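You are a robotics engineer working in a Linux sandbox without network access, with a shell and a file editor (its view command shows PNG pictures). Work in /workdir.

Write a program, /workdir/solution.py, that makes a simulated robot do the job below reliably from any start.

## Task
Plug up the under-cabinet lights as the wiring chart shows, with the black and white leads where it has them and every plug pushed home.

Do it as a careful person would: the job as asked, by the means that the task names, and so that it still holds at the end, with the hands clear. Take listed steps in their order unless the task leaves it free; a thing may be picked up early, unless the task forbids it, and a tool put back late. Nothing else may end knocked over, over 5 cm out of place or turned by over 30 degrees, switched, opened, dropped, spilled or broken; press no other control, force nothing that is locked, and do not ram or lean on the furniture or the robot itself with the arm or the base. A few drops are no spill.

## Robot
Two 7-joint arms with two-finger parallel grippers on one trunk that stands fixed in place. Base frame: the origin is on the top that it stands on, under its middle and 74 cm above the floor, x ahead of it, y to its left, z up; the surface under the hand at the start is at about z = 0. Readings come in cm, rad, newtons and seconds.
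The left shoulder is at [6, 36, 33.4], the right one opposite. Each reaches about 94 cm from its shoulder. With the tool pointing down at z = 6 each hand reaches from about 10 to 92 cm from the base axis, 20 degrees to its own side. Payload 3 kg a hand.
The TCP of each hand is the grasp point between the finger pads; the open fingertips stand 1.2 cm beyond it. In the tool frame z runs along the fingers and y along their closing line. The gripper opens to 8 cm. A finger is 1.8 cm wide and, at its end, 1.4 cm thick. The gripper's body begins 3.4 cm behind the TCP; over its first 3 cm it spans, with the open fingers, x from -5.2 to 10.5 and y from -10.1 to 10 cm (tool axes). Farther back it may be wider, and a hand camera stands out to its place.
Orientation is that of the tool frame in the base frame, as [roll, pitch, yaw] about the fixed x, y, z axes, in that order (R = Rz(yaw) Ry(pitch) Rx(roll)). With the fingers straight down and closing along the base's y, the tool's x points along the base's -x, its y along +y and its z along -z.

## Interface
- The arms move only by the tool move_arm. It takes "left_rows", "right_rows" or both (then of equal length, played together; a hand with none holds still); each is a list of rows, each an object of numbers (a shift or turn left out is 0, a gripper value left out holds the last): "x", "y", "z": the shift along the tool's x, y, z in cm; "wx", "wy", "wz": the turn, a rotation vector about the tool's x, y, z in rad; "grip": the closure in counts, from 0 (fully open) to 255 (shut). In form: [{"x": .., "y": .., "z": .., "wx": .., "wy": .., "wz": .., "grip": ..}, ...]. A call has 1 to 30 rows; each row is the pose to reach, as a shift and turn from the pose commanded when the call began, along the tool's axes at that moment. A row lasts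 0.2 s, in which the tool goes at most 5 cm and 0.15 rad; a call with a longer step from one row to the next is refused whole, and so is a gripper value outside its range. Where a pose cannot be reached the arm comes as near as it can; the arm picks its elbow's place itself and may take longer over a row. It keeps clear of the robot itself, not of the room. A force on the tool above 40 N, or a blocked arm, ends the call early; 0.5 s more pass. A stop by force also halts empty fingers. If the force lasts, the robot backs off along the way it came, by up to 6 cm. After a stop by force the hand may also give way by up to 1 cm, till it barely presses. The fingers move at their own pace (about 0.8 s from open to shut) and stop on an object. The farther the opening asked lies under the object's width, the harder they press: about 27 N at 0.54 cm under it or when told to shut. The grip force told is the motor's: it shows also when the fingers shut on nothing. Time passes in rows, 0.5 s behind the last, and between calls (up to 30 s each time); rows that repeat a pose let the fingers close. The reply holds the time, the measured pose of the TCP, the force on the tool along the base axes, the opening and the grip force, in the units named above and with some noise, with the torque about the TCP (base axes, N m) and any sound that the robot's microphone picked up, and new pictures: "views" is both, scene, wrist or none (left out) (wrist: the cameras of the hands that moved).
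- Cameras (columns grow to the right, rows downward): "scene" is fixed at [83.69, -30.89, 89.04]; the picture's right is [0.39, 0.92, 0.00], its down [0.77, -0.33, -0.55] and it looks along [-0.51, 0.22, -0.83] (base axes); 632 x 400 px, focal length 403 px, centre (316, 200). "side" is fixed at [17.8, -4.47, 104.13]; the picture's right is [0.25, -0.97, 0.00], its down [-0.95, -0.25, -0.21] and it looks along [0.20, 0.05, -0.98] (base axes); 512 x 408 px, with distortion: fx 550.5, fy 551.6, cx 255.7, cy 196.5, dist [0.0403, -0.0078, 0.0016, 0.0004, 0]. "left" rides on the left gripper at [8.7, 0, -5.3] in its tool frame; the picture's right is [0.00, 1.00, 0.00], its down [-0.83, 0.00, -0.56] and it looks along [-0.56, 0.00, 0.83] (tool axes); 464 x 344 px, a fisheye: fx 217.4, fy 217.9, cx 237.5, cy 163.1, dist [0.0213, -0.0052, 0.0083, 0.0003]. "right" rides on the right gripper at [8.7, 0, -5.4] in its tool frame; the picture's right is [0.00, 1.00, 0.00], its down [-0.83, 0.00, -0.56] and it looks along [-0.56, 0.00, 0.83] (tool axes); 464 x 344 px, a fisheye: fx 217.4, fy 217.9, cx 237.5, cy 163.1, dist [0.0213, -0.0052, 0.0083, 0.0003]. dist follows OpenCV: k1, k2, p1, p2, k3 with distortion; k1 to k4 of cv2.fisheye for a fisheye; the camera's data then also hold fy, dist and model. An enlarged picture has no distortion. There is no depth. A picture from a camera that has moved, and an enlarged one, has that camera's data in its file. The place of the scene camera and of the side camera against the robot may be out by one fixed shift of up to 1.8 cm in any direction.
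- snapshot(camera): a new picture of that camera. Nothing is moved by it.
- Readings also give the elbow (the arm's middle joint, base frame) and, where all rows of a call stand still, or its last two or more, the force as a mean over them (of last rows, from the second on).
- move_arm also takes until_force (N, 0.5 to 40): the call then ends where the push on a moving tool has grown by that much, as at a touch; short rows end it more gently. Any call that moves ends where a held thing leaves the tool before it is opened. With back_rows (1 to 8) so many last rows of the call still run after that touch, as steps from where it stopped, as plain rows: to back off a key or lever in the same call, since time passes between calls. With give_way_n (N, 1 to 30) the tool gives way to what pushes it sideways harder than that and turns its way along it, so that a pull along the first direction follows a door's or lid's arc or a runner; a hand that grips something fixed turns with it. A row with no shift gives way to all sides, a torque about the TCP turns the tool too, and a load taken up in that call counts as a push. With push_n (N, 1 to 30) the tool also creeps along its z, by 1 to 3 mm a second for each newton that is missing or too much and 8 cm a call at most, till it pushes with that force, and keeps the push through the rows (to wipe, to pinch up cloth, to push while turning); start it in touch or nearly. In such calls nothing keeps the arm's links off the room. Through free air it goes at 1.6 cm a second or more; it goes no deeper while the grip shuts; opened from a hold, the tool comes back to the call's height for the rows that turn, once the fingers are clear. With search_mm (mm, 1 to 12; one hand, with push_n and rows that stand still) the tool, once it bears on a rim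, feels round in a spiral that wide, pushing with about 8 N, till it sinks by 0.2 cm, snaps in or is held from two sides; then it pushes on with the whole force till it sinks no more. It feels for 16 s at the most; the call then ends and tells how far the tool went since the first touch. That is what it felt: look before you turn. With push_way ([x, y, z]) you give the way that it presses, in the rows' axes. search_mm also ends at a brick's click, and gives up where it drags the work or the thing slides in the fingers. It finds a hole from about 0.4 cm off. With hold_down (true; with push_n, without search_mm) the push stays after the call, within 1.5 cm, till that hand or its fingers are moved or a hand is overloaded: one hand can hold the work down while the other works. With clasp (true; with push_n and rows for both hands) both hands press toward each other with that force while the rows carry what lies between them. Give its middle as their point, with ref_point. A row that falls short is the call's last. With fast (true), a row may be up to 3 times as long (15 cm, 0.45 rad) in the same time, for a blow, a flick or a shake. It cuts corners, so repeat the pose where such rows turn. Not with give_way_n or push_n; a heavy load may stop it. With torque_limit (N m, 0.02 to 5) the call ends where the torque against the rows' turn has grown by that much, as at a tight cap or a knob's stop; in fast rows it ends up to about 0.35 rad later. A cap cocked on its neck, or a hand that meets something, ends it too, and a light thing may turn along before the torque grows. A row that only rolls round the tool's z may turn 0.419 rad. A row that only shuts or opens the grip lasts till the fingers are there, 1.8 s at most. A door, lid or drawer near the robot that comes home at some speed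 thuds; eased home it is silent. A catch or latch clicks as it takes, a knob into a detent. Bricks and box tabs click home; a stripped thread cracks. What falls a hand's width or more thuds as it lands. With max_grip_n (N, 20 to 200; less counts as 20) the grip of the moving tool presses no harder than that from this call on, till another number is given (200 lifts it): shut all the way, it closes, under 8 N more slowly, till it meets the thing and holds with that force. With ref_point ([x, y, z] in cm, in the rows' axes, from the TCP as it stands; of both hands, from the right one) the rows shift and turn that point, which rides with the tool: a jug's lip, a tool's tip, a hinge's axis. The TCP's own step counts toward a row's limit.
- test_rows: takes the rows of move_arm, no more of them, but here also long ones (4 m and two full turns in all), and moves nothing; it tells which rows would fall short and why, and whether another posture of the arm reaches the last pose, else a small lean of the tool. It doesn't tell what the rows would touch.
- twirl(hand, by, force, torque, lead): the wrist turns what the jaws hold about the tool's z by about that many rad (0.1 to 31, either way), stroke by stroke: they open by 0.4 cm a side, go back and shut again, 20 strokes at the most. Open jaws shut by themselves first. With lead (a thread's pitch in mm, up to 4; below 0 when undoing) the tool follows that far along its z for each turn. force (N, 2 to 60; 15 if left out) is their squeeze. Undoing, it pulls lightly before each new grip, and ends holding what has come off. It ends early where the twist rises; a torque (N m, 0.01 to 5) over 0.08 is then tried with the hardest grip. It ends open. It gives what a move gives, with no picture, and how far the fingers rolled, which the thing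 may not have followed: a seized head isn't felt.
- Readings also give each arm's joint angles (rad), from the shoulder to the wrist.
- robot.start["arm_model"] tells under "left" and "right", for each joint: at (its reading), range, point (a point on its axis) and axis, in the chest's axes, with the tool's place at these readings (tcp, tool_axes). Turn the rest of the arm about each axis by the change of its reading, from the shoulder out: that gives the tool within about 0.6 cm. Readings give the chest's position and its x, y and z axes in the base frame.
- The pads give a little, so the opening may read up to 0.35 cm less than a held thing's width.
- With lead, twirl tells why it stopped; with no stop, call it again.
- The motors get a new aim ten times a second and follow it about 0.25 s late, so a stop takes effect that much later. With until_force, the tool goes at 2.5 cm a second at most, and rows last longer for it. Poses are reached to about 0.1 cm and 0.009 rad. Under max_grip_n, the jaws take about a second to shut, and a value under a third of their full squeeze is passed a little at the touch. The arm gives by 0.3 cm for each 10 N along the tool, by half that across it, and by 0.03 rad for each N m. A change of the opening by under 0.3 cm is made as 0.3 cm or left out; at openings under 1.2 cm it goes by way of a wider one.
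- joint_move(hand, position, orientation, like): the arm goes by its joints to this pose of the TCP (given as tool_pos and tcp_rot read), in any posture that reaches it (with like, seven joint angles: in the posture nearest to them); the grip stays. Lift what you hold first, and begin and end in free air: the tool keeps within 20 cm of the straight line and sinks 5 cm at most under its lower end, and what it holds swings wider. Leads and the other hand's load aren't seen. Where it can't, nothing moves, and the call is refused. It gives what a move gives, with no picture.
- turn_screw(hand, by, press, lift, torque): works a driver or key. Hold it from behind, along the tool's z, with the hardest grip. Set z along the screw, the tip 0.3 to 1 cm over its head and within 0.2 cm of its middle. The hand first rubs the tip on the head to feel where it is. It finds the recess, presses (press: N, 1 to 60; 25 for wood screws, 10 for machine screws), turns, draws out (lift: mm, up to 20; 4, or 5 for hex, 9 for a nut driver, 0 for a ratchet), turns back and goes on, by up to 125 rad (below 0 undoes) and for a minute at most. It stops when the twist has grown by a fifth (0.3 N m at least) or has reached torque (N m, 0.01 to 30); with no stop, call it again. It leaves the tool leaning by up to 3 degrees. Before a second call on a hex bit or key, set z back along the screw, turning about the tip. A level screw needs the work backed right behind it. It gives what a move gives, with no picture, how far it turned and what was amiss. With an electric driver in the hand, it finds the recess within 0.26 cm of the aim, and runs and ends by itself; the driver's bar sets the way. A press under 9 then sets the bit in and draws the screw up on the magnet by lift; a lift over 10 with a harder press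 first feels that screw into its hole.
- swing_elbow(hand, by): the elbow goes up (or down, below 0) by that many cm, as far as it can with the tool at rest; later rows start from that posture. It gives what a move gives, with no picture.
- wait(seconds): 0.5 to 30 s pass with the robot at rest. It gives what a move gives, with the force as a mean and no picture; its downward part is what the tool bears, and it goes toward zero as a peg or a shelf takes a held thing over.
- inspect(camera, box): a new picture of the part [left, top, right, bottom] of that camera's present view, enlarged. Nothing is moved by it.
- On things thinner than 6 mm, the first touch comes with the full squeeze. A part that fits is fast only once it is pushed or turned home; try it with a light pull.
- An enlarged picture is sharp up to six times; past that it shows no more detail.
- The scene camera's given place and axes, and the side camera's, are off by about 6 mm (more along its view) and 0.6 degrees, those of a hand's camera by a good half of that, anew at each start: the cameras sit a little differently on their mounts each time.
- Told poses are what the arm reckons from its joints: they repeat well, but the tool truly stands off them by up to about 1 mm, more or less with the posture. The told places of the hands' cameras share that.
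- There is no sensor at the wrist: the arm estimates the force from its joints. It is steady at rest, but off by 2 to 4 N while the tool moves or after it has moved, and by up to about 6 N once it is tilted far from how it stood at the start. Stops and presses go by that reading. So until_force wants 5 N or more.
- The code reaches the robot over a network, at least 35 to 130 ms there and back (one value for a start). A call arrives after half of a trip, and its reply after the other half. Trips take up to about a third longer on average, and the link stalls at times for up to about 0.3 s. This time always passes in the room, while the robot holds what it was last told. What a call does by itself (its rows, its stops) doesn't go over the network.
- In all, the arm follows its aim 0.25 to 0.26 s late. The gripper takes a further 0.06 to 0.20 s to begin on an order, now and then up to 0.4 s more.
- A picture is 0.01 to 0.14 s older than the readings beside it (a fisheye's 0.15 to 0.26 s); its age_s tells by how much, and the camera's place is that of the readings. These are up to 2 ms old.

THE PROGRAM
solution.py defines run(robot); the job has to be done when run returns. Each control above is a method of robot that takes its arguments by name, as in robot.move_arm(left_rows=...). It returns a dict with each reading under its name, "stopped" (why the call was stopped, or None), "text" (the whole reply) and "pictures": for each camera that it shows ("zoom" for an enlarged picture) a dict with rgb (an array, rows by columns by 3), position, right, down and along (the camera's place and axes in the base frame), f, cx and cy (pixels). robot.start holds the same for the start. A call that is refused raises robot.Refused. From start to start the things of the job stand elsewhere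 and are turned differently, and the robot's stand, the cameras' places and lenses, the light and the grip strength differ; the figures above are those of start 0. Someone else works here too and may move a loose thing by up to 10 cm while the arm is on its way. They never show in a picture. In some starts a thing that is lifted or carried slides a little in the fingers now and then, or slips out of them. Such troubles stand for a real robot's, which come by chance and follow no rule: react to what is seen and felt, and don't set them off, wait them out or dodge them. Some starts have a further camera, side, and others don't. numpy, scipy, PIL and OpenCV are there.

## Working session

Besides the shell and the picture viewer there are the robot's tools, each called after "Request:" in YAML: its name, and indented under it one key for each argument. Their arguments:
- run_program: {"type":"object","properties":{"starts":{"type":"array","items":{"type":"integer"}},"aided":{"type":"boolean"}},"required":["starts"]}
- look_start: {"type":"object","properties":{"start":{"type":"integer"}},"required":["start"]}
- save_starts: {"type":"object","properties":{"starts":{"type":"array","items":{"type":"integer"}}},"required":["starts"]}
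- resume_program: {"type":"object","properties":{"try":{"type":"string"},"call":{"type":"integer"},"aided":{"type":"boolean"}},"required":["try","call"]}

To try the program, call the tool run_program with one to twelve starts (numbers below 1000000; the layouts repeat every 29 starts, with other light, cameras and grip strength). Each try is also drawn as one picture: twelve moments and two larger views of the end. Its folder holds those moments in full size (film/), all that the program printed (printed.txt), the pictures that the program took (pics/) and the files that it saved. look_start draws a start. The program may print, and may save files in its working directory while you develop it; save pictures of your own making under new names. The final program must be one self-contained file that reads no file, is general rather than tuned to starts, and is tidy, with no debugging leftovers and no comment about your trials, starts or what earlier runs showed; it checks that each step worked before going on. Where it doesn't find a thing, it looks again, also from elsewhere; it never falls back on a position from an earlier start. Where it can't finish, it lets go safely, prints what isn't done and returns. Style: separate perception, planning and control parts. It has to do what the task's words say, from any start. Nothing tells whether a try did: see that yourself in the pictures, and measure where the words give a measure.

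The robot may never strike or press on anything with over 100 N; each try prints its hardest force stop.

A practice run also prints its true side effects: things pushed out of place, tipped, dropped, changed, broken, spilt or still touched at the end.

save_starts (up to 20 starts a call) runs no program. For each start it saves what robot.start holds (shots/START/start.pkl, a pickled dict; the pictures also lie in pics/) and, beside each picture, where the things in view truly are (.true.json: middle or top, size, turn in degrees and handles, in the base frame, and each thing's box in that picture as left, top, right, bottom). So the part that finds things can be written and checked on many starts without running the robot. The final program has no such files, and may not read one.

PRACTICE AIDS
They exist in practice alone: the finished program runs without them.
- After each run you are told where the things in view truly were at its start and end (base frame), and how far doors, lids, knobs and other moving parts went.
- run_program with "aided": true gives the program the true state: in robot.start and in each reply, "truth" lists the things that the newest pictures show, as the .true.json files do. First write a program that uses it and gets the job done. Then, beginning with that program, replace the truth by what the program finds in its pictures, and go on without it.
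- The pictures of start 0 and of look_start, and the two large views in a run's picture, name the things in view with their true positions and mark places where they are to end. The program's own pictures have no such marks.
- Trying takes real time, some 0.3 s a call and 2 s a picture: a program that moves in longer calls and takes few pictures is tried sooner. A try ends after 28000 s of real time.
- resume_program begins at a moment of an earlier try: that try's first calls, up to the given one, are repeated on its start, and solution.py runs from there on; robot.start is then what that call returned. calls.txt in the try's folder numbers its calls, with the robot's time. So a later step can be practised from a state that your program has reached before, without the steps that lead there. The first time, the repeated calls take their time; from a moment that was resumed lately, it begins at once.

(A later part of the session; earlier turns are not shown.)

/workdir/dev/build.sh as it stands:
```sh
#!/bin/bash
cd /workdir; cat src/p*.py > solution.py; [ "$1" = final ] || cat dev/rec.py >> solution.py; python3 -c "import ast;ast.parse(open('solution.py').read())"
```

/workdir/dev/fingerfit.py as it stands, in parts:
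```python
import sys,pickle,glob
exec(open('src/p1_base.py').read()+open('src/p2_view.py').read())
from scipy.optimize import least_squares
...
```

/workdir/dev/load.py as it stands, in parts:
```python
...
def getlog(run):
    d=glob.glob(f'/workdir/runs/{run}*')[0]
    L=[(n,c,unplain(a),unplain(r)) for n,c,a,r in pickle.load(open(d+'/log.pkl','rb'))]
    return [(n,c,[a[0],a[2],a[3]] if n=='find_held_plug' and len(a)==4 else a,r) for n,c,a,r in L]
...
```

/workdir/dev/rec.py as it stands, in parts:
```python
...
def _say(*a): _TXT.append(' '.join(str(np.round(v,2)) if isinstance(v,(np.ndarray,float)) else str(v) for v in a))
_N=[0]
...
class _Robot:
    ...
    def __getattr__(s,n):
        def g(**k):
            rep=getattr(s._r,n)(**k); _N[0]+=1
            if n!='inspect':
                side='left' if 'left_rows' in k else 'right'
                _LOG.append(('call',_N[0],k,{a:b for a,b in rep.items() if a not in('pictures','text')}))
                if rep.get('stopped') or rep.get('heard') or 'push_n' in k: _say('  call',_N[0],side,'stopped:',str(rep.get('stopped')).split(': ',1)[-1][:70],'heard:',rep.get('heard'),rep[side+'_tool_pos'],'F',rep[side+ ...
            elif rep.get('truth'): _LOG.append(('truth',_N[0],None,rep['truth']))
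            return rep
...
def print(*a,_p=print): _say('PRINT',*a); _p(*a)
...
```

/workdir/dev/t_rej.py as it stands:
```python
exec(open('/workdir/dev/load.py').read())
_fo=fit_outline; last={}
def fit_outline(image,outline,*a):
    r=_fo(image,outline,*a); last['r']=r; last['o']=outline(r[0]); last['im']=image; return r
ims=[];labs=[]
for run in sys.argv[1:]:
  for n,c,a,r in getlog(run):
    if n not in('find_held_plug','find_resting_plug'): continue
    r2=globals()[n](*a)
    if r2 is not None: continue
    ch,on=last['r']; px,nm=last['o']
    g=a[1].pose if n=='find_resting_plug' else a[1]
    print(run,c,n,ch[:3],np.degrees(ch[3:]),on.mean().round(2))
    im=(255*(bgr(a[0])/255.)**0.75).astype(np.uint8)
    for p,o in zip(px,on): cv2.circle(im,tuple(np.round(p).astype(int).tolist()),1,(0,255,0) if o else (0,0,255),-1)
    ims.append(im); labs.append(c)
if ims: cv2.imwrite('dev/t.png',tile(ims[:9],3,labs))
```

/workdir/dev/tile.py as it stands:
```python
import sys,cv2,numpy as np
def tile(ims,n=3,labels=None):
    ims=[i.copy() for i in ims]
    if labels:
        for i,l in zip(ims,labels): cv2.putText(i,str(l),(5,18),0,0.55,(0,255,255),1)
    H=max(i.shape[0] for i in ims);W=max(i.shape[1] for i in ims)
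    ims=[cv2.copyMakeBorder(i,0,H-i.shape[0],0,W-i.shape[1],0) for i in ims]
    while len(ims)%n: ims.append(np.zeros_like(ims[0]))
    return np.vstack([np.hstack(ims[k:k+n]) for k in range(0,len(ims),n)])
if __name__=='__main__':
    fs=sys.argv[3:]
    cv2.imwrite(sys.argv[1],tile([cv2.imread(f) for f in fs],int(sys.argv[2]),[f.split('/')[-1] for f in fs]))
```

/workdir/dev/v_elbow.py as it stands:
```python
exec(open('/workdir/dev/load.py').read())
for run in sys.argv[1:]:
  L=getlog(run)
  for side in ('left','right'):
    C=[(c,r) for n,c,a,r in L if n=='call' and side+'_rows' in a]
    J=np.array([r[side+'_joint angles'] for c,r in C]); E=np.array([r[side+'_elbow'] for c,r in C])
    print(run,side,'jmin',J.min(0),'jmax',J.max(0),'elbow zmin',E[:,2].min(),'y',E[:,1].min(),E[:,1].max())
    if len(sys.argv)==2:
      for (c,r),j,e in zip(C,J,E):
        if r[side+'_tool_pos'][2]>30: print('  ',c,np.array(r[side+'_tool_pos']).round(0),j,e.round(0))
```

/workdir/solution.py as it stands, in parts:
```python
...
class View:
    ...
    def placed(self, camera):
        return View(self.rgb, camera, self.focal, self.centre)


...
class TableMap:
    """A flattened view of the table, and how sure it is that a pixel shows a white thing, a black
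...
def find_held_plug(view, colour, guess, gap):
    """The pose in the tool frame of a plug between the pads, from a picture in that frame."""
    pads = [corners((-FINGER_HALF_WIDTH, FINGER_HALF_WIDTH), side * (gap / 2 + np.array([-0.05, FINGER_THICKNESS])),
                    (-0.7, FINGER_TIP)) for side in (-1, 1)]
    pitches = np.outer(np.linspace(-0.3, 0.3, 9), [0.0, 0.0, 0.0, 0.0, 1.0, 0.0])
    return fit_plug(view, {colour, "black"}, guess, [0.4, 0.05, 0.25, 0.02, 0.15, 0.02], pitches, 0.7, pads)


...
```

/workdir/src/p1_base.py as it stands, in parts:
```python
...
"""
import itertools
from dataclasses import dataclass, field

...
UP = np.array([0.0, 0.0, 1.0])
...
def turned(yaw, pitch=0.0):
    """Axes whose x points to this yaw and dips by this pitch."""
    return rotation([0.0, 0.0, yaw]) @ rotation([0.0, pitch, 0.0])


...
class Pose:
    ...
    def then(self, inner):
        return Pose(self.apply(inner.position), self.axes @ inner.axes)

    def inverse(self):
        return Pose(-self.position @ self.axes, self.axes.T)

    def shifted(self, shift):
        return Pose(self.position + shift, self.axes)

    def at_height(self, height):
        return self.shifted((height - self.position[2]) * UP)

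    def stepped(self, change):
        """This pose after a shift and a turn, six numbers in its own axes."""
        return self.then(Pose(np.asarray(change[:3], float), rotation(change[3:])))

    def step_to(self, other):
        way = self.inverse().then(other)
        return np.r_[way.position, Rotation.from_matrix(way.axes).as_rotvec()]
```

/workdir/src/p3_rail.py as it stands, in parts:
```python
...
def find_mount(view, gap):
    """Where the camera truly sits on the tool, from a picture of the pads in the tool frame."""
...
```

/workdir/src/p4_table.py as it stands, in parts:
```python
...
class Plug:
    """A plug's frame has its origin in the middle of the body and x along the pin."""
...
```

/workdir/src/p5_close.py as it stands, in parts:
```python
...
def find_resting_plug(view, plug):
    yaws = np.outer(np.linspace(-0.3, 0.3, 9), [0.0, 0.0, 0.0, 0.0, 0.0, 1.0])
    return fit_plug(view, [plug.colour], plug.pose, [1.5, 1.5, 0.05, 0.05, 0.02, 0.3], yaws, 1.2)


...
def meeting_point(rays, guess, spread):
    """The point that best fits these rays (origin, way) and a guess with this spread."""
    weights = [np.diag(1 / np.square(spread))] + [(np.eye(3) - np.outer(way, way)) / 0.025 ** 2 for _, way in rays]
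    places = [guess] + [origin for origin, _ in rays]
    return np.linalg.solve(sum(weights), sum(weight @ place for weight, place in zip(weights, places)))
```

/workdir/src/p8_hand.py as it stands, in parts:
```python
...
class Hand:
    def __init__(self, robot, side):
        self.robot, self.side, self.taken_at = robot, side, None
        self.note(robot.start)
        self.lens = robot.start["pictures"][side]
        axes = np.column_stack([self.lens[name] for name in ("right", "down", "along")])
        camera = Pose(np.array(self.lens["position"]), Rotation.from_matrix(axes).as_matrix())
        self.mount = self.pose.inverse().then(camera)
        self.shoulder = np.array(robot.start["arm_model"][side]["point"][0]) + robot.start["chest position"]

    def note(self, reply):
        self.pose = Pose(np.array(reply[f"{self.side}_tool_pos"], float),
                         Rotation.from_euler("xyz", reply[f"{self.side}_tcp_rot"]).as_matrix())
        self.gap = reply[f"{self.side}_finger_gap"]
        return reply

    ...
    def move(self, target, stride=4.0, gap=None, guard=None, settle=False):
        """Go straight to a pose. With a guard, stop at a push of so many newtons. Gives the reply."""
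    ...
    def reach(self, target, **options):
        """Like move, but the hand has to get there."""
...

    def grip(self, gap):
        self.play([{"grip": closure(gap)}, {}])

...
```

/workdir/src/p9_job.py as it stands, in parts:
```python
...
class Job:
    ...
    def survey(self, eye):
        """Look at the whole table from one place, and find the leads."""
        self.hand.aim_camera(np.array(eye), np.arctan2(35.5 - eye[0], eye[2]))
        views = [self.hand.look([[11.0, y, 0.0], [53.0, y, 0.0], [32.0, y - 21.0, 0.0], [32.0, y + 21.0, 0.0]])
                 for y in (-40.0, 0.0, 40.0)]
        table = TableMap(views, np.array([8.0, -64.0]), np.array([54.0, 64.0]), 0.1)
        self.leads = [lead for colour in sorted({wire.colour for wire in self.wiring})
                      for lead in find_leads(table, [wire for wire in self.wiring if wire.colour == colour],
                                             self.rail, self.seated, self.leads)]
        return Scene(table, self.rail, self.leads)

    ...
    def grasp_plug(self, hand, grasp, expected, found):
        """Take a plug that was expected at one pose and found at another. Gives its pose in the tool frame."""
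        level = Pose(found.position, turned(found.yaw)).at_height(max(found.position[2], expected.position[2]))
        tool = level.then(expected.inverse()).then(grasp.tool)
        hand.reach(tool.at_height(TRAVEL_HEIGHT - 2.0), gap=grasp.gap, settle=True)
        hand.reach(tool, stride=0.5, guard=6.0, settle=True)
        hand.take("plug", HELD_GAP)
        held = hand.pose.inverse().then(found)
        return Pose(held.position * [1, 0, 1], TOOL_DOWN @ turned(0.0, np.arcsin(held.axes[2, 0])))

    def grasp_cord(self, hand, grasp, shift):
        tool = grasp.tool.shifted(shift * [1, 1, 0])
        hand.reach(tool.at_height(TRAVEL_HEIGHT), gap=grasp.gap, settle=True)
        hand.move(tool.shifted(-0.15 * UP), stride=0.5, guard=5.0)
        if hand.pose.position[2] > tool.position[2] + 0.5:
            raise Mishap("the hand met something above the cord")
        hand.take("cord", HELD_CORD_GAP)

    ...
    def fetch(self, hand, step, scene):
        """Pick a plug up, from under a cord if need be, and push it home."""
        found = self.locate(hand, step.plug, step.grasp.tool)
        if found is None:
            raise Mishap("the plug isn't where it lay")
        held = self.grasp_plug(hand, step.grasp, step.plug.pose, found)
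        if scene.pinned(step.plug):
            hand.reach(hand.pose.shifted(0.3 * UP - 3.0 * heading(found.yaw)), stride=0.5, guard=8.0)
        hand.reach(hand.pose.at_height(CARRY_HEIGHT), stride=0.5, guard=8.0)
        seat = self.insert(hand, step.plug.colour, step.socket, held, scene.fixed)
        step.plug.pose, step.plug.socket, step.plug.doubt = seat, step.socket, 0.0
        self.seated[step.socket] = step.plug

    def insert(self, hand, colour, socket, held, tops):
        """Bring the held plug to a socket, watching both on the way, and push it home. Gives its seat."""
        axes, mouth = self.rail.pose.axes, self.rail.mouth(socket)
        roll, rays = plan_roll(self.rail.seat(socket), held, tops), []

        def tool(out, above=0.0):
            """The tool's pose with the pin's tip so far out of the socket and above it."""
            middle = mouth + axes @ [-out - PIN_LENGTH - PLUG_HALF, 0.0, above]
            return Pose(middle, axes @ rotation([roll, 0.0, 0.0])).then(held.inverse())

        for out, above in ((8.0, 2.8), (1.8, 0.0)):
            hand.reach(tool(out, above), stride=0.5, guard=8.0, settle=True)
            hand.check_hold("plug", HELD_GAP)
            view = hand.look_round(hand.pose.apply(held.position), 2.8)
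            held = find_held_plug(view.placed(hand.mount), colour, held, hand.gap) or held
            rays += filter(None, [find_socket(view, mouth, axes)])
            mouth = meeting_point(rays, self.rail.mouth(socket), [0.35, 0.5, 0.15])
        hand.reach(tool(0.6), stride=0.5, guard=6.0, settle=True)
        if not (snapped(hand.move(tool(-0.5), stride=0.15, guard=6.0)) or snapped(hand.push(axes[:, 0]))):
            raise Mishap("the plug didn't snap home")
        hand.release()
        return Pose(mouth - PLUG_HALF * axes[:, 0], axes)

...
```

```bash
cd /workdir && python3 - <<'EOF'
p='src/p5_close.py'; s=open(p).read()
s=s.replace("[1.5, 1.5, 0.05, 0.05, 0.02, 0.3]","[1.5, 1.5, 0.1, 0.06, 0.06, 0.3]")
s=s.replace("/ 0.025 ** 2 for","/ 0.05 ** 2 for")
open(p,'w').write(s)
EOF
python3 dev/t_rej.py 014_start7 014_start9
cat > dev/t_rest.py <<'EOF'
exec(open('/workdir/dev/load.py').read())
L=[x for r in sys.argv[1:] for x in getlog(r) if x[0]=='find_resting_plug']
rng=np.random.default_rng(0); E=[]; t=time.time()
for n,c,a,r in L:
    r2=find_resting_plug(*a)
    if r2 is None: print(c,'none'); continue
    for k in range(3):
        g=Plug(a[1].colour,a[1].pose.stepped([rng.uniform(-.5,.5),rng.uniform(-.5,.5),0,0,0,rng.uniform(-.2,.2)]))
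        r3=find_resting_plug(a[0],g)
        E.append(r2.step_to(r3) if r3 else np.full(6,np.nan))
        if r3 is None or abs(E[-1][0])>.12: print(c,a[1].colour,E[-1])
e=np.array(E); print(len(e),'none',np.isnan(e[:,0]).sum(),'sd',np.nanstd(e,0),'max',np.nanmax(np.abs(e),0),(time.time()-t)/len(L)/4)
EOF
python3 dev/t_rest.py 014_start7 014_start9; python3 dev/t_mount.py 2>&1 | tail -5; python3 dev/v_elbow.py 014_start7
```

```text
333 white [nan nan nan nan nan nan]
165 none 1 sd [0.02 0.01 0.03 0.04 0.01 0.01] max [0.08 0.03 0.11 0.11 0.06 0.01] 0.40853100256486374
  File "all", line 241, in rise_across
  File "all", line 200, in sample
    raise RuntimeError('invalid shape for coordinate array')
RuntimeError: invalid shape for coordinate array
014_start7 left jmin [-0.91 -0.92 -0.46  1.62 -1.17 -0.15 -0.54] jmax [0.73 0.48 0.87 3.02 0.52 1.97 1.81] elbow zmin 57.88 y 25.0 42.4
   1 [52. 43. 38.] [-0.16 -0.29  0.    2.26  0.    1.17 -0.16] [ 5. 36. 66.]
   3 [36. 52. 38.] [-0.28 -0.7  -0.17  2.58 -0.12  1.26 -0.38] [-8. 33. 63.]
   8 [36. 52. 38.] [-0.28 -0.7  -0.18  2.58 -0.12  1.26 -0.38] [-8. 33. 63.]
   16 [36. 52. 38.] [-0.28 -0.7  -0.18  2.58 -0.12  1.26 -0.37] [-8. 33. 63.]
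   44 [34.  0. 53.] [ 0.29 -0.09  0.41  1.63  0.37  1.96  0.78] [10. 32. 65.]
   64 [35.  0. 53.] [ 0.1  -0.09  0.58  1.63  0.39  1.96  0.76] [ 9. 31. 66.]
   84 [34.  0. 53.] [-0.03 -0.1   0.72  1.62  0.39  1.97  0.75] [ 9. 31. 66.]
   88 [36. 52. 38.] [-0.37 -0.7  -0.1   2.58 -0.07  1.26 -0.43] [-7. 32. 63.]
   146 [34.  0. 53.] [ 0.09 -0.08  0.61  1.62  0.38  1.97  0.76] [10. 31. 66.]
   150 [36. 52. 38.] [-0.27 -0.71 -0.19  2.59 -0.12  1.26 -0.37] [-8. 34. 63.]
   223 [35.  0. 53.] [ 0.44 -0.07  0.27  1.62  0.37  1.96  0.78] [10. 32. 66.]
   243 [34.  0. 53.] [ 0.35 -0.08  0.35  1.63  0.37  1.96  0.78] [10. 31. 66.]
   263 [34.  0. 53.] [ 0.28 -0.08  0.43  1.62  0.37  1.96  0.78] [10. 31. 65.]
   278 [34.  0. 53.] [ 0.33 -0.09  0.38  1.63  0.37  1.96  0.77] [10. 32. 66.]
   293 [34.  0. 53.] [ 0.1  -0.09  0.6   1.62  0.38  1.97  0.77] [10. 31. 66.]
   330 [36. 52. 38.] [-0.58 -0.7   0.08  2.58  0.06  1.25 -0.54] [-5. 28. 63.]
   339 [36. 52. 38.] [-0.59 -0.69  0.09  2.58  0.05  1.25 -0.53] [-5. 28. 63.]
014_start7 right jmin [-0.28 -0.82 -0.45  1.65 -0.66 -0.04 -0.38] jmax [0.65 0.58 0.6  3.02 0.38 1.94 1.43] elbow zmin 55.61 y -42.19 -22.31
   2 [55. -9. 38.] [ 0.43  0.01  0.08  1.93 -0.    1.2   0.5 ] [ 14. -32.  65.]
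   4 [ 36. -52.  38.] [ 0.03 -0.76 -0.42  2.57 -0.3   1.29 -0.21] [-10. -40.  62.]
   12 [ 36. -52.  38.] [ 0.02 -0.77 -0.43  2.57 -0.3   1.3  -0.21] [-10. -40.  61.]
   20 [39.  0. 41.] [ 0.28 -0.47  0.6   2.39 -0.15  0.83  0.95] [ -3. -34.  65.]
   23 [34.  0. 52.] [ 0.34 -0.09  0.38  1.66  0.37  1.93  0.77] [ 10. -31.  65.]
   27 [ 36. -52.  38.] [-0.03 -0.76 -0.38  2.57 -0.27  1.3  -0.24] [-10. -39.  62.]
   105 [34.  0. 52.] [ 0.47 -0.08  0.26  1.66  0.36  1.93  0.79] [ 10. -32.  66.]
   125 [34.  0. 52.] [ 0.43 -0.08  0.29  1.66  0.36  1.93  0.78] [ 10. -32.  66.]
   129 [ 36. -52.  38.] [ 0.06 -0.78 -0.45  2.58 -0.32  1.31 -0.18] [-11. -41.  61.]
   167 [34.  0. 52.] [ 0.32 -0.08  0.39  1.65  0.37  1.94  0.78] [ 10. -31.  66.]
   187 [34.  0. 52.] [ 0.2  -0.09  0.51  1.66  0.38  1.94  0.77] [  9. -31.  66.]
   207 [34.  0. 52.] [ 0.2  -0.09  0.51  1.66  0.38  1.94  0.77] [  9. -31.  66.]
   211 [ 36. -52.  38.] [-0.16 -0.73 -0.27  2.58 -0.19  1.27 -0.31] [ -9. -36.  62.]
   341 [ 36. -52.  38.] [-0.28 -0.7  -0.18  2.58 -0.12  1.26 -0.38] [ -8. -33.  63.]
```

```bash
cd /workdir && cat dev/t_mount.py | head -20; python3 - <<'EOF'
exec(open('/workdir/dev/load.py').read())
L=getlog('014_start9')
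last=None
for n,c,a,r in L:
    if n=='call' and 'left_rows' in a and c<330:
        j=np.array(r['left_joint angles'])
        if last is None or abs(j[0]-last[0])+abs(j[2]-last[2])>0.3:
            print(c,np.array(r['left_tool_pos']).round(0),np.round(r['left_tcp_rot'],1),j,np.array(r['left_elbow']).round(0)); last=j
for n,c,a,r in L:
    if n=='find_mount':
        r2=find_mount(*a); print(r.step_to(r2))
d=pickle.load(open(glob.glob('shots/0/start.pkl')[0],'rb')); print(d['arm_model']['left']['range'])
EOF
```

```text
exec(open('/workdir/dev/load.py').read())
ims=[];labs=[];C=[]
for s in range(14):
    f=glob.glob(f'/workdir/runs/01[012]_start{s}/out.pkl')[0]
    o=pickle.load(open(f,'rb'))
    for side in ('left','right'):
        xs=[x for x in o if x['side']==side]; ms=[told(x) for x in xs]
        m=Pose(np.mean([a.position for a in ms],0),Rotation.from_matrix([a.axes for a in ms]).mean().as_matrix())
        x=[x for x in xs if x['tag']=='finger'][0]; view=mkview(x['pic'],m); gap=x['gap']
        mount=lambda c: Pose(view.camera.position+c[:3],rotation(c[3:])@view.camera.axes)
        outline=lambda c: edge_points(view.placed(mount(c)),*pad_edges(gap),8)
        image=log_grey(view.rgb)
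        shift=best_start(image,outline,np.outer(np.linspace(-1.2,1.2,9),np.r_[view.camera.axes[:,2],0,0,0]),int(0.1*view.focal),0.15)
        c,on=fit_outline(image,outline,np.zeros(6),3*[.25]+3*[.004],(8,6,4,4),0.04,shift)
        C.append(np.r_[c[:3],c[3:]*1000,on.mean()])
        if on.mean()<0.8:
            im=bgr(view); px,_=outline(c)
            for p,k in zip(px,on): cv2.circle(im,tuple(np.round(p).astype(int).tolist()),2,(0,255,0) if k else (0,0,255),-1)
            ims.append(im); labs.append(f'{s}{side}')
cv2.imwrite('dev/t.png',tile(ims,3,labs))
1 [50. 31. 38.] [ 3.1  0.  -3.1] [ 0.06 -0.36  0.05  2.32  0.02  1.17  0.1 ] [ 3. 36. 66.]
3 [36. 52. 38.] [ 3.1  0.  -3.1] [-0.16 -0.72 -0.27  2.58 -0.19  1.26 -0.31] [-9. 36. 62.]
5 [29. 22. 21.] [ 3.1 -0.5  3.1] [ 0.21 -0.4   0.21  2.77  0.28  1.24  0.23] [ 1. 35. 66.]
8 [36. 52. 38.] [-3.1 -0.  -3.1] [-0.16 -0.72 -0.28  2.58 -0.19  1.27 -0.32] [-9. 36. 62.]
13 [31. 22. 26.] [ 3.1  0.1 -3.1] [ 0.27 -0.87  0.33  3.02  0.24  0.89  0.35] [-13.  39.  60.]
16 [36. 52. 38.] [-3.1 -0.  -3.1] [-0.17 -0.72 -0.27  2.58 -0.18  1.27 -0.32] [-9. 36. 62.]
28 [43. 30. 11.] [3.1 0.  2.8] [ 0.2  -0.   -0.03  2.8  -0.02  0.34 -0.17] [14. 35. 65.]
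44 [34.  0. 53.] [ 3.1 -0.5 -3.1] [ 0.46 -0.09  0.26  1.64  0.37  1.95  0.79] [10. 32. 66.]
48 [36. 52. 38.] [-3.1 -0.   3.1] [ 0.09 -0.78 -0.48  2.57 -0.33  1.31 -0.18] [-11.  41.  61.]
70 [42.  5. 11.] [ 3.1  0.  -3.1] [ 0.59  0.21  0.12  2.48 -0.07  0.45  0.86] [18. 27. 63.]
90 [36. 52. 38.] [-3.1 -0.   3.1] [ 0.1  -0.79 -0.49  2.57 -0.35  1.32 -0.16] [-11.  42.  61.]
115 [36. 42.  1.] [-3.1 -0.  -3. ] [-0.12  0.32  0.15  2.87  0.89 -0.06 -0.7 ] [24. 37. 61.]
117 [36. 42.  7.] [-3.1 -0.  -3. ] [ 0.45  0.02 -0.6   3.    0.12  0.13 -0.1 ] [15. 37. 65.]
120 [44. 38.  4.] [ 3.1 -0.   3.1] [ 0.39  0.28 -0.33  2.72  0.5   0.19 -0.42] [22. 32. 62.]
127 [47. 38. 11.] [-3.1 -0.   3.1] [ 0.53  0.09 -0.56  2.68  0.13  0.42 -0.15] [17. 35. 64.]
128 [34.  0. 53.] [ 3.1 -0.5 -3.1] [ 0.86 -0.09 -0.11  1.65  0.34  1.94  0.82] [10. 33. 66.]
132 [35. 49. 11.] [ 3.1 -0.  -2.5] [ 0.23 -0.18 -0.74  2.96 -0.38  0.33  0.46] [ 8. 41. 66.]
135 [35. 49.  1.] [ 3.1 -0.  -2.6] [-0.08  0.34 -0.07  2.8   1.13  0.02 -0.75] [24. 38. 61.]
137 [35. 49.  7.] [ 3.1 -0.  -2.6] [ 0.47  0.06 -0.79  2.96  0.29  0.15 -0.08] [15. 38. 65.]
140 [44. 46.  4.] [ 3.1 -0.   3.1] [ 0.27  0.31 -0.42  2.71  0.28  0.16 -0.42] [23. 35. 61.]
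147 [47. 47. 11.] [ 3.1 -0.  -3.1] [ 0.44  0.13 -0.65  2.64 -0.02  0.42 -0.19] [18. 36. 64.]
148 [34.  0. 53.] [ 3.1 -0.5  3.1] [ 0.86 -0.09 -0.11  1.65  0.34  1.93  0.81] [10. 32. 66.]
152 [36. 52. 38.] [-3.1 -0.  -3.1] [ 0.46 -0.98 -0.72  2.54 -0.58  1.47  0.08] [-12.  51.  56.]
194 [41. 23. 11.] [3.1 0.  2.8] [ 1.32 -0.02 -0.98  2.81 -0.07  0.34  0.05] [14. 34. 65.]
197 [41. 23.  1.] [-3.1  0.   2.8] [ 0.92  0.41 -0.35  2.66  1.    0.17 -0.73] [20. 22. 59.]
199 [41. 23.  7.] [-3.1  0.   2.8] [ 1.2   0.21 -0.71  2.77  0.58  0.25 -0.39] [16. 26. 63.]
210 [34.  0. 53.] [-3.1 -0.5  3.1] [ 1.65 -0.14 -0.83  1.66  0.27  1.91  0.89] [12. 34. 66.]
217 [34. 16.  1.] [-3.1  0.  -2.9] [ 1.07  0.37 -0.2   2.73  1.05  0.08  0.04] [17. 20. 60.]
223 [29. 14.  4.] [-3.1 -0.   3.1] [ 1.27  0.2  -0.32  2.88  0.79  0.1   0.11] [13. 23. 63.]
224 [29. 14. 11.] [3.1 0.  3.1] [ 1.54 -0.21 -0.94  2.96 -0.52  0.35  1.03] [13. 38. 65.]
225 [34. -0. 53.] [-3.1 -0.5 -3.1] [ 1.87 -0.18 -1.01  1.65  0.24  1.9   0.93] [13. 35. 65.]
232 [33. 14.  1.] [ 3.1 -0.   3.1] [ 1.26  0.39 -0.34  2.71  1.09  0.14 -0.18] [14. 19. 60.]
234 [33. 14.  7.] [-3.1 -0.   3.1] [ 1.65  0.17 -0.82  2.84  0.59  0.23  0.21] [11. 25. 64.]
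235 [38. 25.  7.] [-3.1  0.   3.1] [ 1.34  0.14 -0.85  2.88  0.59  0.17 -0.1 ] [14. 28. 64.]
237 [44. 25.  4.] [-3.1  0.   3.1] [ 1.06  0.37 -0.59  2.65  0.88  0.26 -0.37] [19. 23. 60.]
244 [47. 25. 11.] [-3.1 -0.   3.1] [ 1.29  0.18 -0.96  2.64  0.39  0.43 -0.04] [15. 28. 64.]
245 [34.  0. 53.] [-3.1 -0.5  3.1] [ 1.64 -0.14 -0.81  1.66  0.27  1.9   0.89] [12. 35. 65.]
251 [39. 10.  9.] [-3.1 -0.   2.7] [ 1.38  0.21 -0.65  2.62  0.61  0.38 -0.26] [13. 24. 63.]
252 [39. 10.  2.] [-3.   0.   2.7] [ 1.18  0.46 -0.38  2.52  1.03  0.29 -0.6 ] [17. 18. 58.]
254 [39. 10.  7.] [-3.   0.   2.7] [ 1.35  0.29 -0.59  2.6   0.77  0.36 -0.39] [14. 22. 62.]
255 [38. 12.  7.] [3.1 0.  3.1] [ 1.57  0.27 -0.79  2.69  0.63  0.31  0.19] [12. 22. 62.]
257 [44. 12.  4.] [3.1 0.  3.1] [ 1.34  0.47 -0.64  2.49  0.8   0.37 -0.01] [15. 18. 59.]
264 [47. 12. 11.] [ 3.1 -0.   3.1] [ 1.45  0.34 -0.86  2.45  0.5   0.55  0.18] [14. 21. 62.]
265 [34.  0. 53.] [ 3.1 -0.5 -3.1] [ 1.8  -0.17 -0.96  1.66  0.24  1.9   0.92] [13. 35. 65.]
269 [36. 52. 38.] [-3.1 -0.   3.1] [ 0.96 -1.46 -0.87  2.48 -0.92  1.89  0.45] [-6. 65. 42.]
326 [47. 47. 11.] [3.1 0.  3.1] [ 1.29 -1.36 -1.65  2.52 -1.51  1.36  0.64] [ 5. 68. 39.]
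[0. 0. 0. 0. 0. 0.]
[0. 0. 0. 0. 0. 0.]
[[-2.86234, 2.86234], [-1.72788, 1.72788], [-2.86234, 2.86234], [0.10472, 3.03687], [-2.86234, 2.86234], [-0.57596, 3.12414], [-3.64774, 2.07694]]
```

```bash
cd /workdir && python3 - <<'EOF'
p='src/p8_hand.py'; s=open(p).read()
s=s.replace('''        self.note(robot.start)
''','''        self.note(robot.start)
        self.first_joints = self.joints
''')
s=s.replace('''        self.gap = reply[f"{self.side}_finger_gap"]
''','''        self.gap, self.joints = reply[f"{self.side}_finger_gap"], list(reply[f"{self.side}_joint angles"])
''')
s=s.replace('''    def grip(self, gap):
''','''    def unwind(self):
        """Undo the twist of the upper arm against the shoulder that builds up on round trips."""
        if abs(self.joints[0] - self.joints[2]) > 1.0:
            with contextlib.suppress(self.robot.Refused):
                self.note(self.robot.joint_move(
                    hand=self.side, position=self.pose.position.tolist(), like=self.first_joints,
                    orientation=Rotation.from_matrix(self.pose.axes).as_euler("xyz").tolist()))

    def grip(self, gap):
''')
open(p,'w').write(s)
p='src/p1_base.py'; s=open(p).read()
s=s.replace("import itertools\nfrom dataclasses import dataclass, field","import contextlib\nimport itertools\nfrom dataclasses import dataclass")
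open(p,'w').write(s)
p='src/p9_job.py'; s=open(p).read()
s=s.replace('''        table = TableMap(views,''','''        self.hand.unwind()
        table = TableMap(views,''')
s=s.replace('''        level = Pose(found.position, turned(found.yaw)).at_height(max(found.position[2], expected.position[2]))
''','''        level = Pose(found.position, turned(found.yaw)).at_height(max(found.position[2], expected.position[2]))
''')
s=s.replace('''        held = hand.pose.inverse().then(found)
''','''        held = hand.pose.inverse().then(level)
''')
s=s.replace('''        hand.move(tool.shifted(-0.15 * UP), stride=0.5, guard=5.0)
''','''        hand.reach(tool.shifted(0.8 * UP), stride=0.5, guard=6.0, settle=True)
        hand.move(tool.shifted(-0.15 * UP), stride=0.08, guard=5.0)
''')
s=s.replace("find_held_plug(view.placed(hand.mount), colour, held, hand.gap)","find_held_plug(view.placed(hand.mount), held, hand.gap)")
s=s.replace("self.insert(hand, step.plug.colour, step.socket,","self.insert(hand, step.socket,").replace("def insert(self, hand, colour, socket,","def insert(self, hand, socket,")
open(p,'w').write(s)
p='dev/rec.py'; s=open(p).read()
s=s.replace("side='left' if 'left_rows' in k else 'right'","side=k.get('hand') or ('left' if 'left_rows' in k else 'right')\n                if n=='joint_move': _say('  call',_N[0],'unwind',side,rep[side+'_joint angles'],rep[side+'_tool_pos'],rep['time'])")
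open(p,'w').write(s)
EOF
grep -n "field" src/*.py; dev/build.sh && cp solution.py dev/sol_015.py
```

```text
(no output)
```

Request:
run_program:
  starts: [58,60,63,75]

```text
start 58: the program ran to its end; ended at 751 s after 375 calls; force stops 0; side effects: none; picture: runs/015_start58/film.png
truly, at the start (base frame, cm): black lead middle [18.3, 21.7, 0.3]; black plug middle [28.5, 27.3, 0.7], turned -79.0 degrees; black plug middle [29.8, 20.4, 0.7], turned -79.0 degrees; black lead middle [24.9, 7.6, 0.3]; black plug middle [34.4, 14.3, 0.7], turned -73.0 degrees; black plug middle [36.5, 7.6, 0.7], turned -73.0 degrees; white lead middle [32.6, 6.9, 0.3]; white plug middle [43.9, 5.1, 0.7], turned -116.0 degrees; white plug middle [40.8, -1.2, 0.7], turned -116.0 degrees; white lead middle [29.7, -18.8, 0.3]; white plug middle [40.2, -13.6, 0.7], turned -81.0 degrees; white plug middle [41.2, -20.6, 0.7], turned -81.0 degrees; white lead middle [32.5, -30.7, 0.3]; white plug middle [43.4, -26.6, 0.7], turned -87.0 degrees; white plug middle [43.7, -33.6, 0.7], turned -87.0 degrees; white lead middle [29.3, -46.1, 0.3]
truly, at the end (base frame, cm): black lead middle [36.4, 28.8, 1.8]; black plug middle [47.1, 31.5, 3.5], turned -90.0 degrees; black plug middle [47.1, 23.0, 3.5], turned -90.0 degrees; black lead middle [36.6, 9.9, 1.7]; black plug middle [47.0, 18.0, 3.5], turned -90.0 degrees; black plug middle [47.1, 1.7, 3.5], turned -90.0 degrees; white lead middle [36.4, 3.4, 1.7]; white plug middle [47.1, 10.0, 3.5], turned -90.0 degrees; white plug middle [47.1, -3.1, 3.5], turned -90.0 degrees; white lead middle [36.4, -14.6, 1.6]; white plug middle [47.1, -7.9, 3.5], turned -90.0 degrees; white plug middle [47.1, -21.0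, 3.5], turned -90.0 degrees; white lead middle [36.7, -21.0, 1.8]; white plug middle [47.1, -12.7, 3.5], turned -90.0 degrees; white plug middle [47.1, -29.5, 3.5], turned -90.0 degrees; white lead middle [36.2, -42.0, 1.7]
The plug for DIMMER IN needs another try: stopped in row 3 (left hand): the force on the tool changed by as much as was asked; the commanded pose now lies on the row's line, as far along as the tool got
The plug for DIMMER IN needs another try: the hand fell short
The plug for PUCK 1 needs another try: the fingers don't hold the cord: they are 0.00 cm apart
Every plug is home.

start 60: the program ran to its end; ended at 587 s after 297 calls; force stops 0; side effects: none; picture: runs/015_start60/film.png
truly, at the start (base frame, cm): black lead middle [17.1, 18.2, 0.3]; black plug middle [27.8, 22.6, 0.7], turned -85.0 degrees; black plug middle [28.4, 15.6, 0.7], turned -85.0 degrees; black lead middle [33.0, 9.3, 0.3]; black plug middle [39.7, 18.7, 0.7], turned -56.0 degrees; black plug middle [44.1, 13.3, 0.7], turned -54.0 degrees; white lead middle [32.6, 4.8, 0.3]; white plug middle [43.8, 1.6, 0.7], turned -123.0 degrees; white plug middle [40.0, -4.3, 0.7], turned -123.0 degrees; white lead middle [31.9, -12.6, 0.3]; white plug middle [43.2, -10.2, 0.7], turned -95.0 degrees; white plug middle [42.6, -17.1, 0.7], turned -95.0 degrees; white lead middle [27.0, -31.2, 0.3]; white plug middle [36.8, -25.0, 0.7], turned -75.0 degrees; white plug middle [38.6, -31.7, 0.7], turned -75.0 degrees; white lead middle [24.6, -50.0, 0.3]
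truly, at the end (base frame, cm): black lead middle [36.2, 27.8, 1.8]; black plug middle [47.1, 31.5, 3.5], turned -90.0 degrees; black plug middle [47.0, 23.0, 3.6], turned -91.0 degrees; black lead middle [37.2, 9.5, 1.7]; black plug middle [47.0, 18.0, 3.5], turned -90.0 degrees; black plug middle [47.1, 1.7, 3.6], turned -90.0 degrees; white lead middle [37.5, 1.8, 1.4]; white plug middle [47.0, 10.0, 3.5], turned -90.0 degrees; white plug middle [47.1, -3.1, 3.5], turned -90.0 degrees; white lead middle [36.4, -14.6, 1.6]; white plug middle [47.1, -7.9, 3.5], turned -90.0 degrees; white plug middle [47.1, -21.0, 3.5], turned -90.0 degrees; white lead middle [36.7, -21.2, 1.7]; white plug middle [47.1, -12.7, 3.5], turned -90.0 degrees; white plug middle [47.1, -29.5, 3.5], turned -90.0 degrees; white lead middle [36.2, -42.0, 1.7]
Every plug is home.

start 63: the program ran to its end; ended at 767 s after 391 calls; force stops 0; side effects: none; picture: runs/015_start63/film.png
truly, at the start (base frame, cm): black lead middle [25.0, 42.1, 0.3]; black plug middle [36.0, 38.3, 0.7], turned -127.0 degrees; black plug middle [31.8, 32.7, 0.7], turned -127.0 degrees; black lead middle [32.5, 11.0, 0.3]; black plug middle [42.6, 16.8, 0.7], turned -77.0 degrees; black plug middle [44.0, 10.0, 0.7], turned -80.0 degrees; white lead middle [24.1, 6.2, 0.4]; white plug middle [34.8, 11.5, 0.7], turned -79.0 degrees; white plug middle [35.2, 4.6, 0.7], turned -77.0 degrees; white lead middle [28.9, 1.2, 0.3]; white plug middle [39.9, -0.1, 0.7], turned -117.0 degrees; white plug middle [37.9, -7.0, 0.7], turned -121.0 degrees; white lead middle [23.9, -21.0, 0.3]; white plug middle [31.6, -12.2, 0.7], turned -59.0 degrees; white plug middle [35.2, -18.2, 0.7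], turned -59.0 degrees; white lead middle [32.7, -34.2, 0.3]
truly, at the end (base frame, cm): black lead middle [36.2, 37.5, 1.7]; black plug middle [47.1, 41.5, 3.5], turned -90.0 degrees; black plug middle [47.1, 33.0, 3.5], turned -90.0 degrees; black lead middle [36.6, 19.9, 1.7]; black plug middle [47.1, 28.0, 3.5], turned -90.0 degrees; black plug middle [47.1, 11.7, 3.5], turned -90.0 degrees; white lead middle [36.4, 13.7, 1.7]; white plug middle [47.1, 20.0, 3.5], turned -90.0 degrees; white plug middle [47.1, 6.9, 3.5], turned -91.0 degrees; white lead middle [36.4, -4.5, 1.6]; white plug middle [47.1, 2.1, 3.5], turned -90.0 degrees; white plug middle [47.1, -11.0, 3.5], turned -90.0 degrees; white lead middle [36.7, -11.2, 1.8]; white plug middle [47.1, -2.7, 3.5], turned -90.0 degrees; white plug middle [47.1, -19.5, 3.5], turned -90.0 degrees; white lead middle [36.2, -31.5, 1.7]
The plug for DIMMER IN needs another try: the plug isn't where it lay
The plug for PUCK 3 needs another try: the plug didn't snap home
The plug for DIMMER IN needs another try: the hand fell short
Every plug is home.

start 75: the program ran to its end; ended at 766 s after 368 calls; force stops 0; side effects: none; picture: runs/015_start75/film.png
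truly, at the start (base frame, cm): black lead middle [18.8, 19.2, 0.3]; black plug middle [30.4, 19.7, 0.7], turned -105.0 degrees; black plug middle [28.6, 12.9, 0.7], turned -105.0 degrees; black lead middle [29.9, 7.0, 0.3]; black plug middle [41.4, 5.8, 0.7], turned -113.0 degrees; black plug middle [38.7, -0.6, 0.7], turned -113.0 degrees; white lead middle [32.2, -15.2, 0.3]; white plug middle [42.2, -9.2, 0.7], turned -76.0 degrees; white plug middle [43.8, -16.0, 0.7], turned -76.0 degrees; white lead middle [28.8, -24.5, 0.3]; white plug middle [39.7, -20.4, 0.7], turned -87.0 degrees; white plug middle [40.1, -27.4, 0.7], turned -88.0 degrees; white lead middle [24.3, -29.1, 0.3]; white plug middle [35.4, -32.7, 0.7], turned -125.0 degrees; white plug middle [31.3, -38.4, 0.7], turned -125.0 degrees; white lead middle [30.9, -43.5, 0.3]
truly, at the end (base frame, cm): black lead middle [36.4, 18.8, 1.8]; black plug middle [47.0, 21.5, 3.5], turned -90.0 degrees; black plug middle [47.1, 13.0, 3.5], turned -90.0 degrees; black lead middle [36.6, 0.0, 1.8]; black plug middle [47.1, 8.0, 3.5], turned -90.0 degrees; black plug middle [47.1, -8.3, 3.5], turned -90.0 degrees; white lead middle [36.4, -6.7, 1.7]; white plug middle [47.1, 0.0, 3.5], turned -90.0 degrees; white plug middle [47.1, -13.1, 3.5], turned -90.0 degrees; white lead middle [36.4, -24.6, 1.7]; white plug middle [47.1, -17.9, 3.5], turned -90.0 degrees; white plug middle [47.1, -31.0, 3.5], turned -90.0 degrees; white lead middle [36.7, -30.8, 1.7]; white plug middle [47.1, -22.7, 3.5], turned -90.0 degrees; white plug middle [47.0, -39.5, 3.5], turned -91.0 degrees; white lead middle [36.3, -52.8, 1.7]
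The plug for SPLITTER IN needs another try: the plug isn't where it lay
Every plug is home.
```

```bash
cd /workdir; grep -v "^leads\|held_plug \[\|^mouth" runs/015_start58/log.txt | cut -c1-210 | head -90
```

```text
chart b0-1 b2-4 w3-5 w6-8 w7-9 w10-11
== call 26 step PUCK 2 white right [ 41.3 -20.9] yaw 5 clash 0.0 pitch 0.0 cost 0.16
28 resting_plug [-0.05  0.25  0.08] [-0.2  0.7  3.2]
  call 38 right stopped: the force on the tool changed by as much as was asked; the commanded p heard: None [46.1, -21.11, 4.22] F [-0.9, 1.5, -1.2] gap 1.19
  call 39 right stopped: it sank and bears again, or is held from two sides; the commanded pose heard: snap [46.8, -21.05, 4.24] F [-1.4, 0.5, -1.0] gap 1.19 [0.65, 0.02, 0.03]
== call 46 step SPLITTER B white right [ 40.2 -14. ] yaw 5 clash 0.0 pitch 0.0 cost -0.46
48 resting_plug [-0.02  0.29  0.09] [-0.4  1.   3.2]
  call 58 right stopped: the force on the tool changed by as much as was asked; the commanded p heard: None [46.18, -7.95, 4.25] F [-1.0, 0.6, 0.1] gap 1.19
  call 59 right stopped: it sank and bears again, or is held from two sides; the commanded pose heard: snap [46.92, -7.95, 4.37] F [0.3, 1.1, -0.5] gap 1.19 [0.73, 0.0, 0.09]
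== call 66 step PUCK 3 white right [ 40.5 -44. ] yaw 30 clash 0.0 pitch 0.0 cost 0.17
68 resting_plug [0.27 0.24 0.09] [-0.3  0.7 -0.2]
roll -0.08
  call 79 right stopped: it sank and bears again, or is held from two sides; the commanded pose heard: snap [46.82, -45.99, 4.45] F [-3.2, 0.4, -0.3] gap 1.19 [0.71, 0.06, 0.1]
== call 86 step SPLITTER A white right [40.9 -1.3] yaw -25 clash 0.0 pitch 0.0 cost 0.21
88 resting_plug [-0.15  0.05  0.05] [ 0.2  0.5 -1.6]
  call 99 right stopped: it sank and bears again, or is held from two sides; the commanded pose heard: snap [46.83, -3.17, 4.33] F [-0.7, 0.2, -1.2] gap 1.19 [0.74, -0.01, 0.01]
== call 106 step LIGHT BAR LINK white right [ 37.  -37.8] yaw 25 clash 0.0 pitch 0.0 cost 0.24
108 resting_plug [0.18 0.15 0.1 ] [-0.3  0.4  1.3]
  call 118 right stopped: the force on the tool changed by as much as was asked; the commanded p heard: None [46.05, -37.65, 4.31] F [-1.1, -0.2, -1.0] gap 1.19
  call 119 right stopped: it sank and bears again, or is held from two sides; the commanded pose heard: snap [46.82, -37.61, 4.37] F [-0.2, 0.5, 0.3] gap 1.19 [0.7, 0.03, 0.07]
== call 126 step DIMMER OUT black left [34.5 14.2] yaw 15 clash 0.0 pitch 0.0 cost 0.3
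129 resting_plug [ 0.03  0.12 -0.15] [0.  3.2 2. ]
  call 140 left stopped: it sank and bears again, or is held from two sides; the commanded pose heard: snap [47.03, 18.0, 4.39] F [-0.1, 0.0, -1.1] gap 1.19 [0.74, 0.05, 0.02]
== call 147 step SPLITTER C white right [ 43.4 -26.9] yaw 0 clash 0.0 pitch 0.0 cost 0.32
150 resting_plug [-0.02  0.25  0.05] [-0.   0.7  2.5]
  call 161 right stopped: it sank and bears again, or is held from two sides; the commanded pose heard: snap [46.92, -12.75, 4.36] F [-1.3, -1.5, 0.1] gap 1.19 [0.65, 0.01, 0.07]
== call 168 step LIGHT BAR IN white right [ 43.7 -33.7] yaw -30 clash 0.0 pitch 0.0 cost -0.33
170 resting_plug [-0.13  0.36  0.04] [-0.6  1.3 -0.7]
176 held_plug NONE
  call 180 right stopped: the force on the tool changed by as much as was asked; the commanded p heard: None [46.07, -29.63, 4.45] F [-1.0, -0.3, -0.1] gap 1.19
  call 181 right stopped: it sank and bears again, or is held from two sides; the commanded pose heard: snap [46.86, -29.57, 4.52] F [0.5, 0.5, 0.1] gap 1.19 [0.68, 0.02, 0.07]
== call 188 step DIMMER IN black left [29.9 20.2] yaw 15 clash 0.0 pitch 0.0 cost 0.92
191 resting_plug [ 0.01  0.25 -0.08] [ 3.3  3.8 -3.4]
  call 195 left stopped: the force on the tool changed by as much as was asked; the commanded p heard: None [29.46, 20.32, 1.69] F [0.6, 0.8, 3.0] gap 1.22
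PRINT The plug for DIMMER IN needs another try: stopped in row 3 (left hand): the force on the tool changed by as much as was asked; the commanded pose now lies on the row's line, as far along as the tool got
== call 203 step SUPPLY OUT black right [28.6 27.1] yaw 10 clash 0.0 pitch 0.0 cost 0.98 DRAG 0.0 0.0 [ 5. -0.]
206 resting_plug [ 0.08  0.13 -0.18] [-0.4  3.2  0.9]
== call 219 step SUPPLY OUT black left [33.6 27. ] yaw 0 clash 0.0 pitch 0.0 cost 0.3
222 resting_plug [-0.07  0.13 -0.13] [-0.4  2.8  1.1]
roll 0.08
  call 233 left stopped: it sank and bears again, or is held from two sides; the commanded pose heard: snap [46.97, 31.43, 4.41] F [-1.0, 2.1, -0.9] gap 1.19 [0.76, 0.03, 0.0]
== call 240 step DIMMER IN black right [29.7 20.5] yaw 15 clash 0.0 pitch 0.0 cost 1.42 DRAG 3.0 0.0 [-4.13  2.81]
243 resting_plug [-0.04  0.07 -0.08] [-0.4  2.6 -2.6]
  call 246 right stopped: the force on the tool changed by as much as was asked; the commanded p heard: None [24.96, 20.11, 1.25] F [1.2, -0.4, -0.9] gap 1.58
PRINT The plug for DIMMER IN needs another try: the hand fell short
  call 259 unwind right [0.887, -0.089, -0.141, 1.639, 0.339, 1.941, 0.819] [34.01, -0.28, 53.59] 534.4
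== call 259 step DIMMER IN black right [26.8 20.2] yaw -25 clash 0.0 pitch 0.0 cost 1.41
261 resting_plug [ 0.13  0.03 -0.16] [-0.2  1.9  2.8]
  call 263 right stopped: the force on the tool changed by as much as was asked; the commanded p heard: None [26.77, 20.33, 1.61] F [0.2, -0.3, -0.1] gap 1.94
  call 273 right stopped: it sank and bears again, or is held from two sides; the commanded pose heard: snap [47.18, 22.97, 4.45] F [-2.1, 0.0, -2.2] gap 1.19 [0.82, 0.07, -0.08]
== call 280 step SPLITTER IN black left [37.  6.] yaw -25 clash 0.0 pitch 0.0 cost 1.62
283 resting_plug [ 0.16  0.17 -0.19] [-0.   3.2  2. ]
  call 294 left stopped: it sank and bears again, or is held from two sides; the commanded pose heard: snap [47.01, 1.7, 4.63] F [-1.2, 3.1, -1.6] gap 1.19 [0.78, 0.03, 0.01]
== call 301 step PUCK 1 white left [44.4  4.9] yaw -20 clash 0.0 pitch 0.0 cost 1.02 DRAG 2.0 0.0 [-4.61  1.93]
303 resting_plug [0.17 0.07 0.04] [-0.3 -1.2  4.5]
  call 306 left stopped: the force on the tool changed by as much as was asked; the commanded p heard: None [41.07, 6.33, 1.56] F [2.0, 2.1, 2.2] gap 1.58
PRINT The plug for PUCK 1 needs another try: the fingers don't hold the cord: they are 0.00 cm apart
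== call 314 step PUCK 1 white left [43.6  3.6] yaw -20 clash 0.0 pitch 0.0 cost 1.27 DRAG 5.0 0.0 [-3.71  3.36]
316 resting_plug [-0.06  0.18  0.01] [ 0.2  1.4 -0.8]
  call 319 left stopped: the force on the tool changed by as much as was asked; the commanded p heard: None [37.37, 6.3, 1.21] F [-0.9, 2.0, 1.8] gap 1.58
== call 330 step PUCK 1 white left [40.7  8.8] yaw 10 clash 0.0 pitch 0.0 cost -0.01
332 resting_plug [-0.13  0.1   0.05] [-0.1  1.4  1. ]
  call 343 left stopped: it sank and bears again, or is held from two sides; the commanded pose heard: snap [46.91, 10.03, 4.37] F [-0.9, 1.3, 0.8] gap 1.19 [0.76, 0.05, 0.01]
348 resting_plug [ 0.28  0.04 -0.06] [ 3.1 -1.  -0.7]
350 resting_plug [ 0.16  0.11 -0.11] [ 0.4  0.6 -0.1]
352 resting_plug [ 0.26  0.04 -0.12] [ 0.6  0.1 -0.1]
354 resting_plug [0.08 0.06 0.05] [ 0.8  2.9 -0.2]
356 resting_plug [ 0.33  0.06 -0.1 ] [ 0.9  0.9 -0.3]
360 resting_plug [0.04 0.07 0.11] [-0.2  2.1 -0.3]
362 resting_plug [0.08 0.02 0.12] [-0.1  2.3  0.1]
364 resting_plug [0.06 0.05 0.1 ] [ 0.1  4.  -0.3]
366 resting_plug [0.04 0.05 0.08] [ 0.5  3.6 -0.5]
368 resting_plug [-0.01  0.03  0.11] [ 0.4  3.1 -0.5]
370 resting_plug [0.   0.04 0.11] [ 0.6  3.8 -0.2]
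372 resting_plug [-0.01  0.05  0.12] [-1.9  4.8 -0.2]
PRINT Every plug is home.
```

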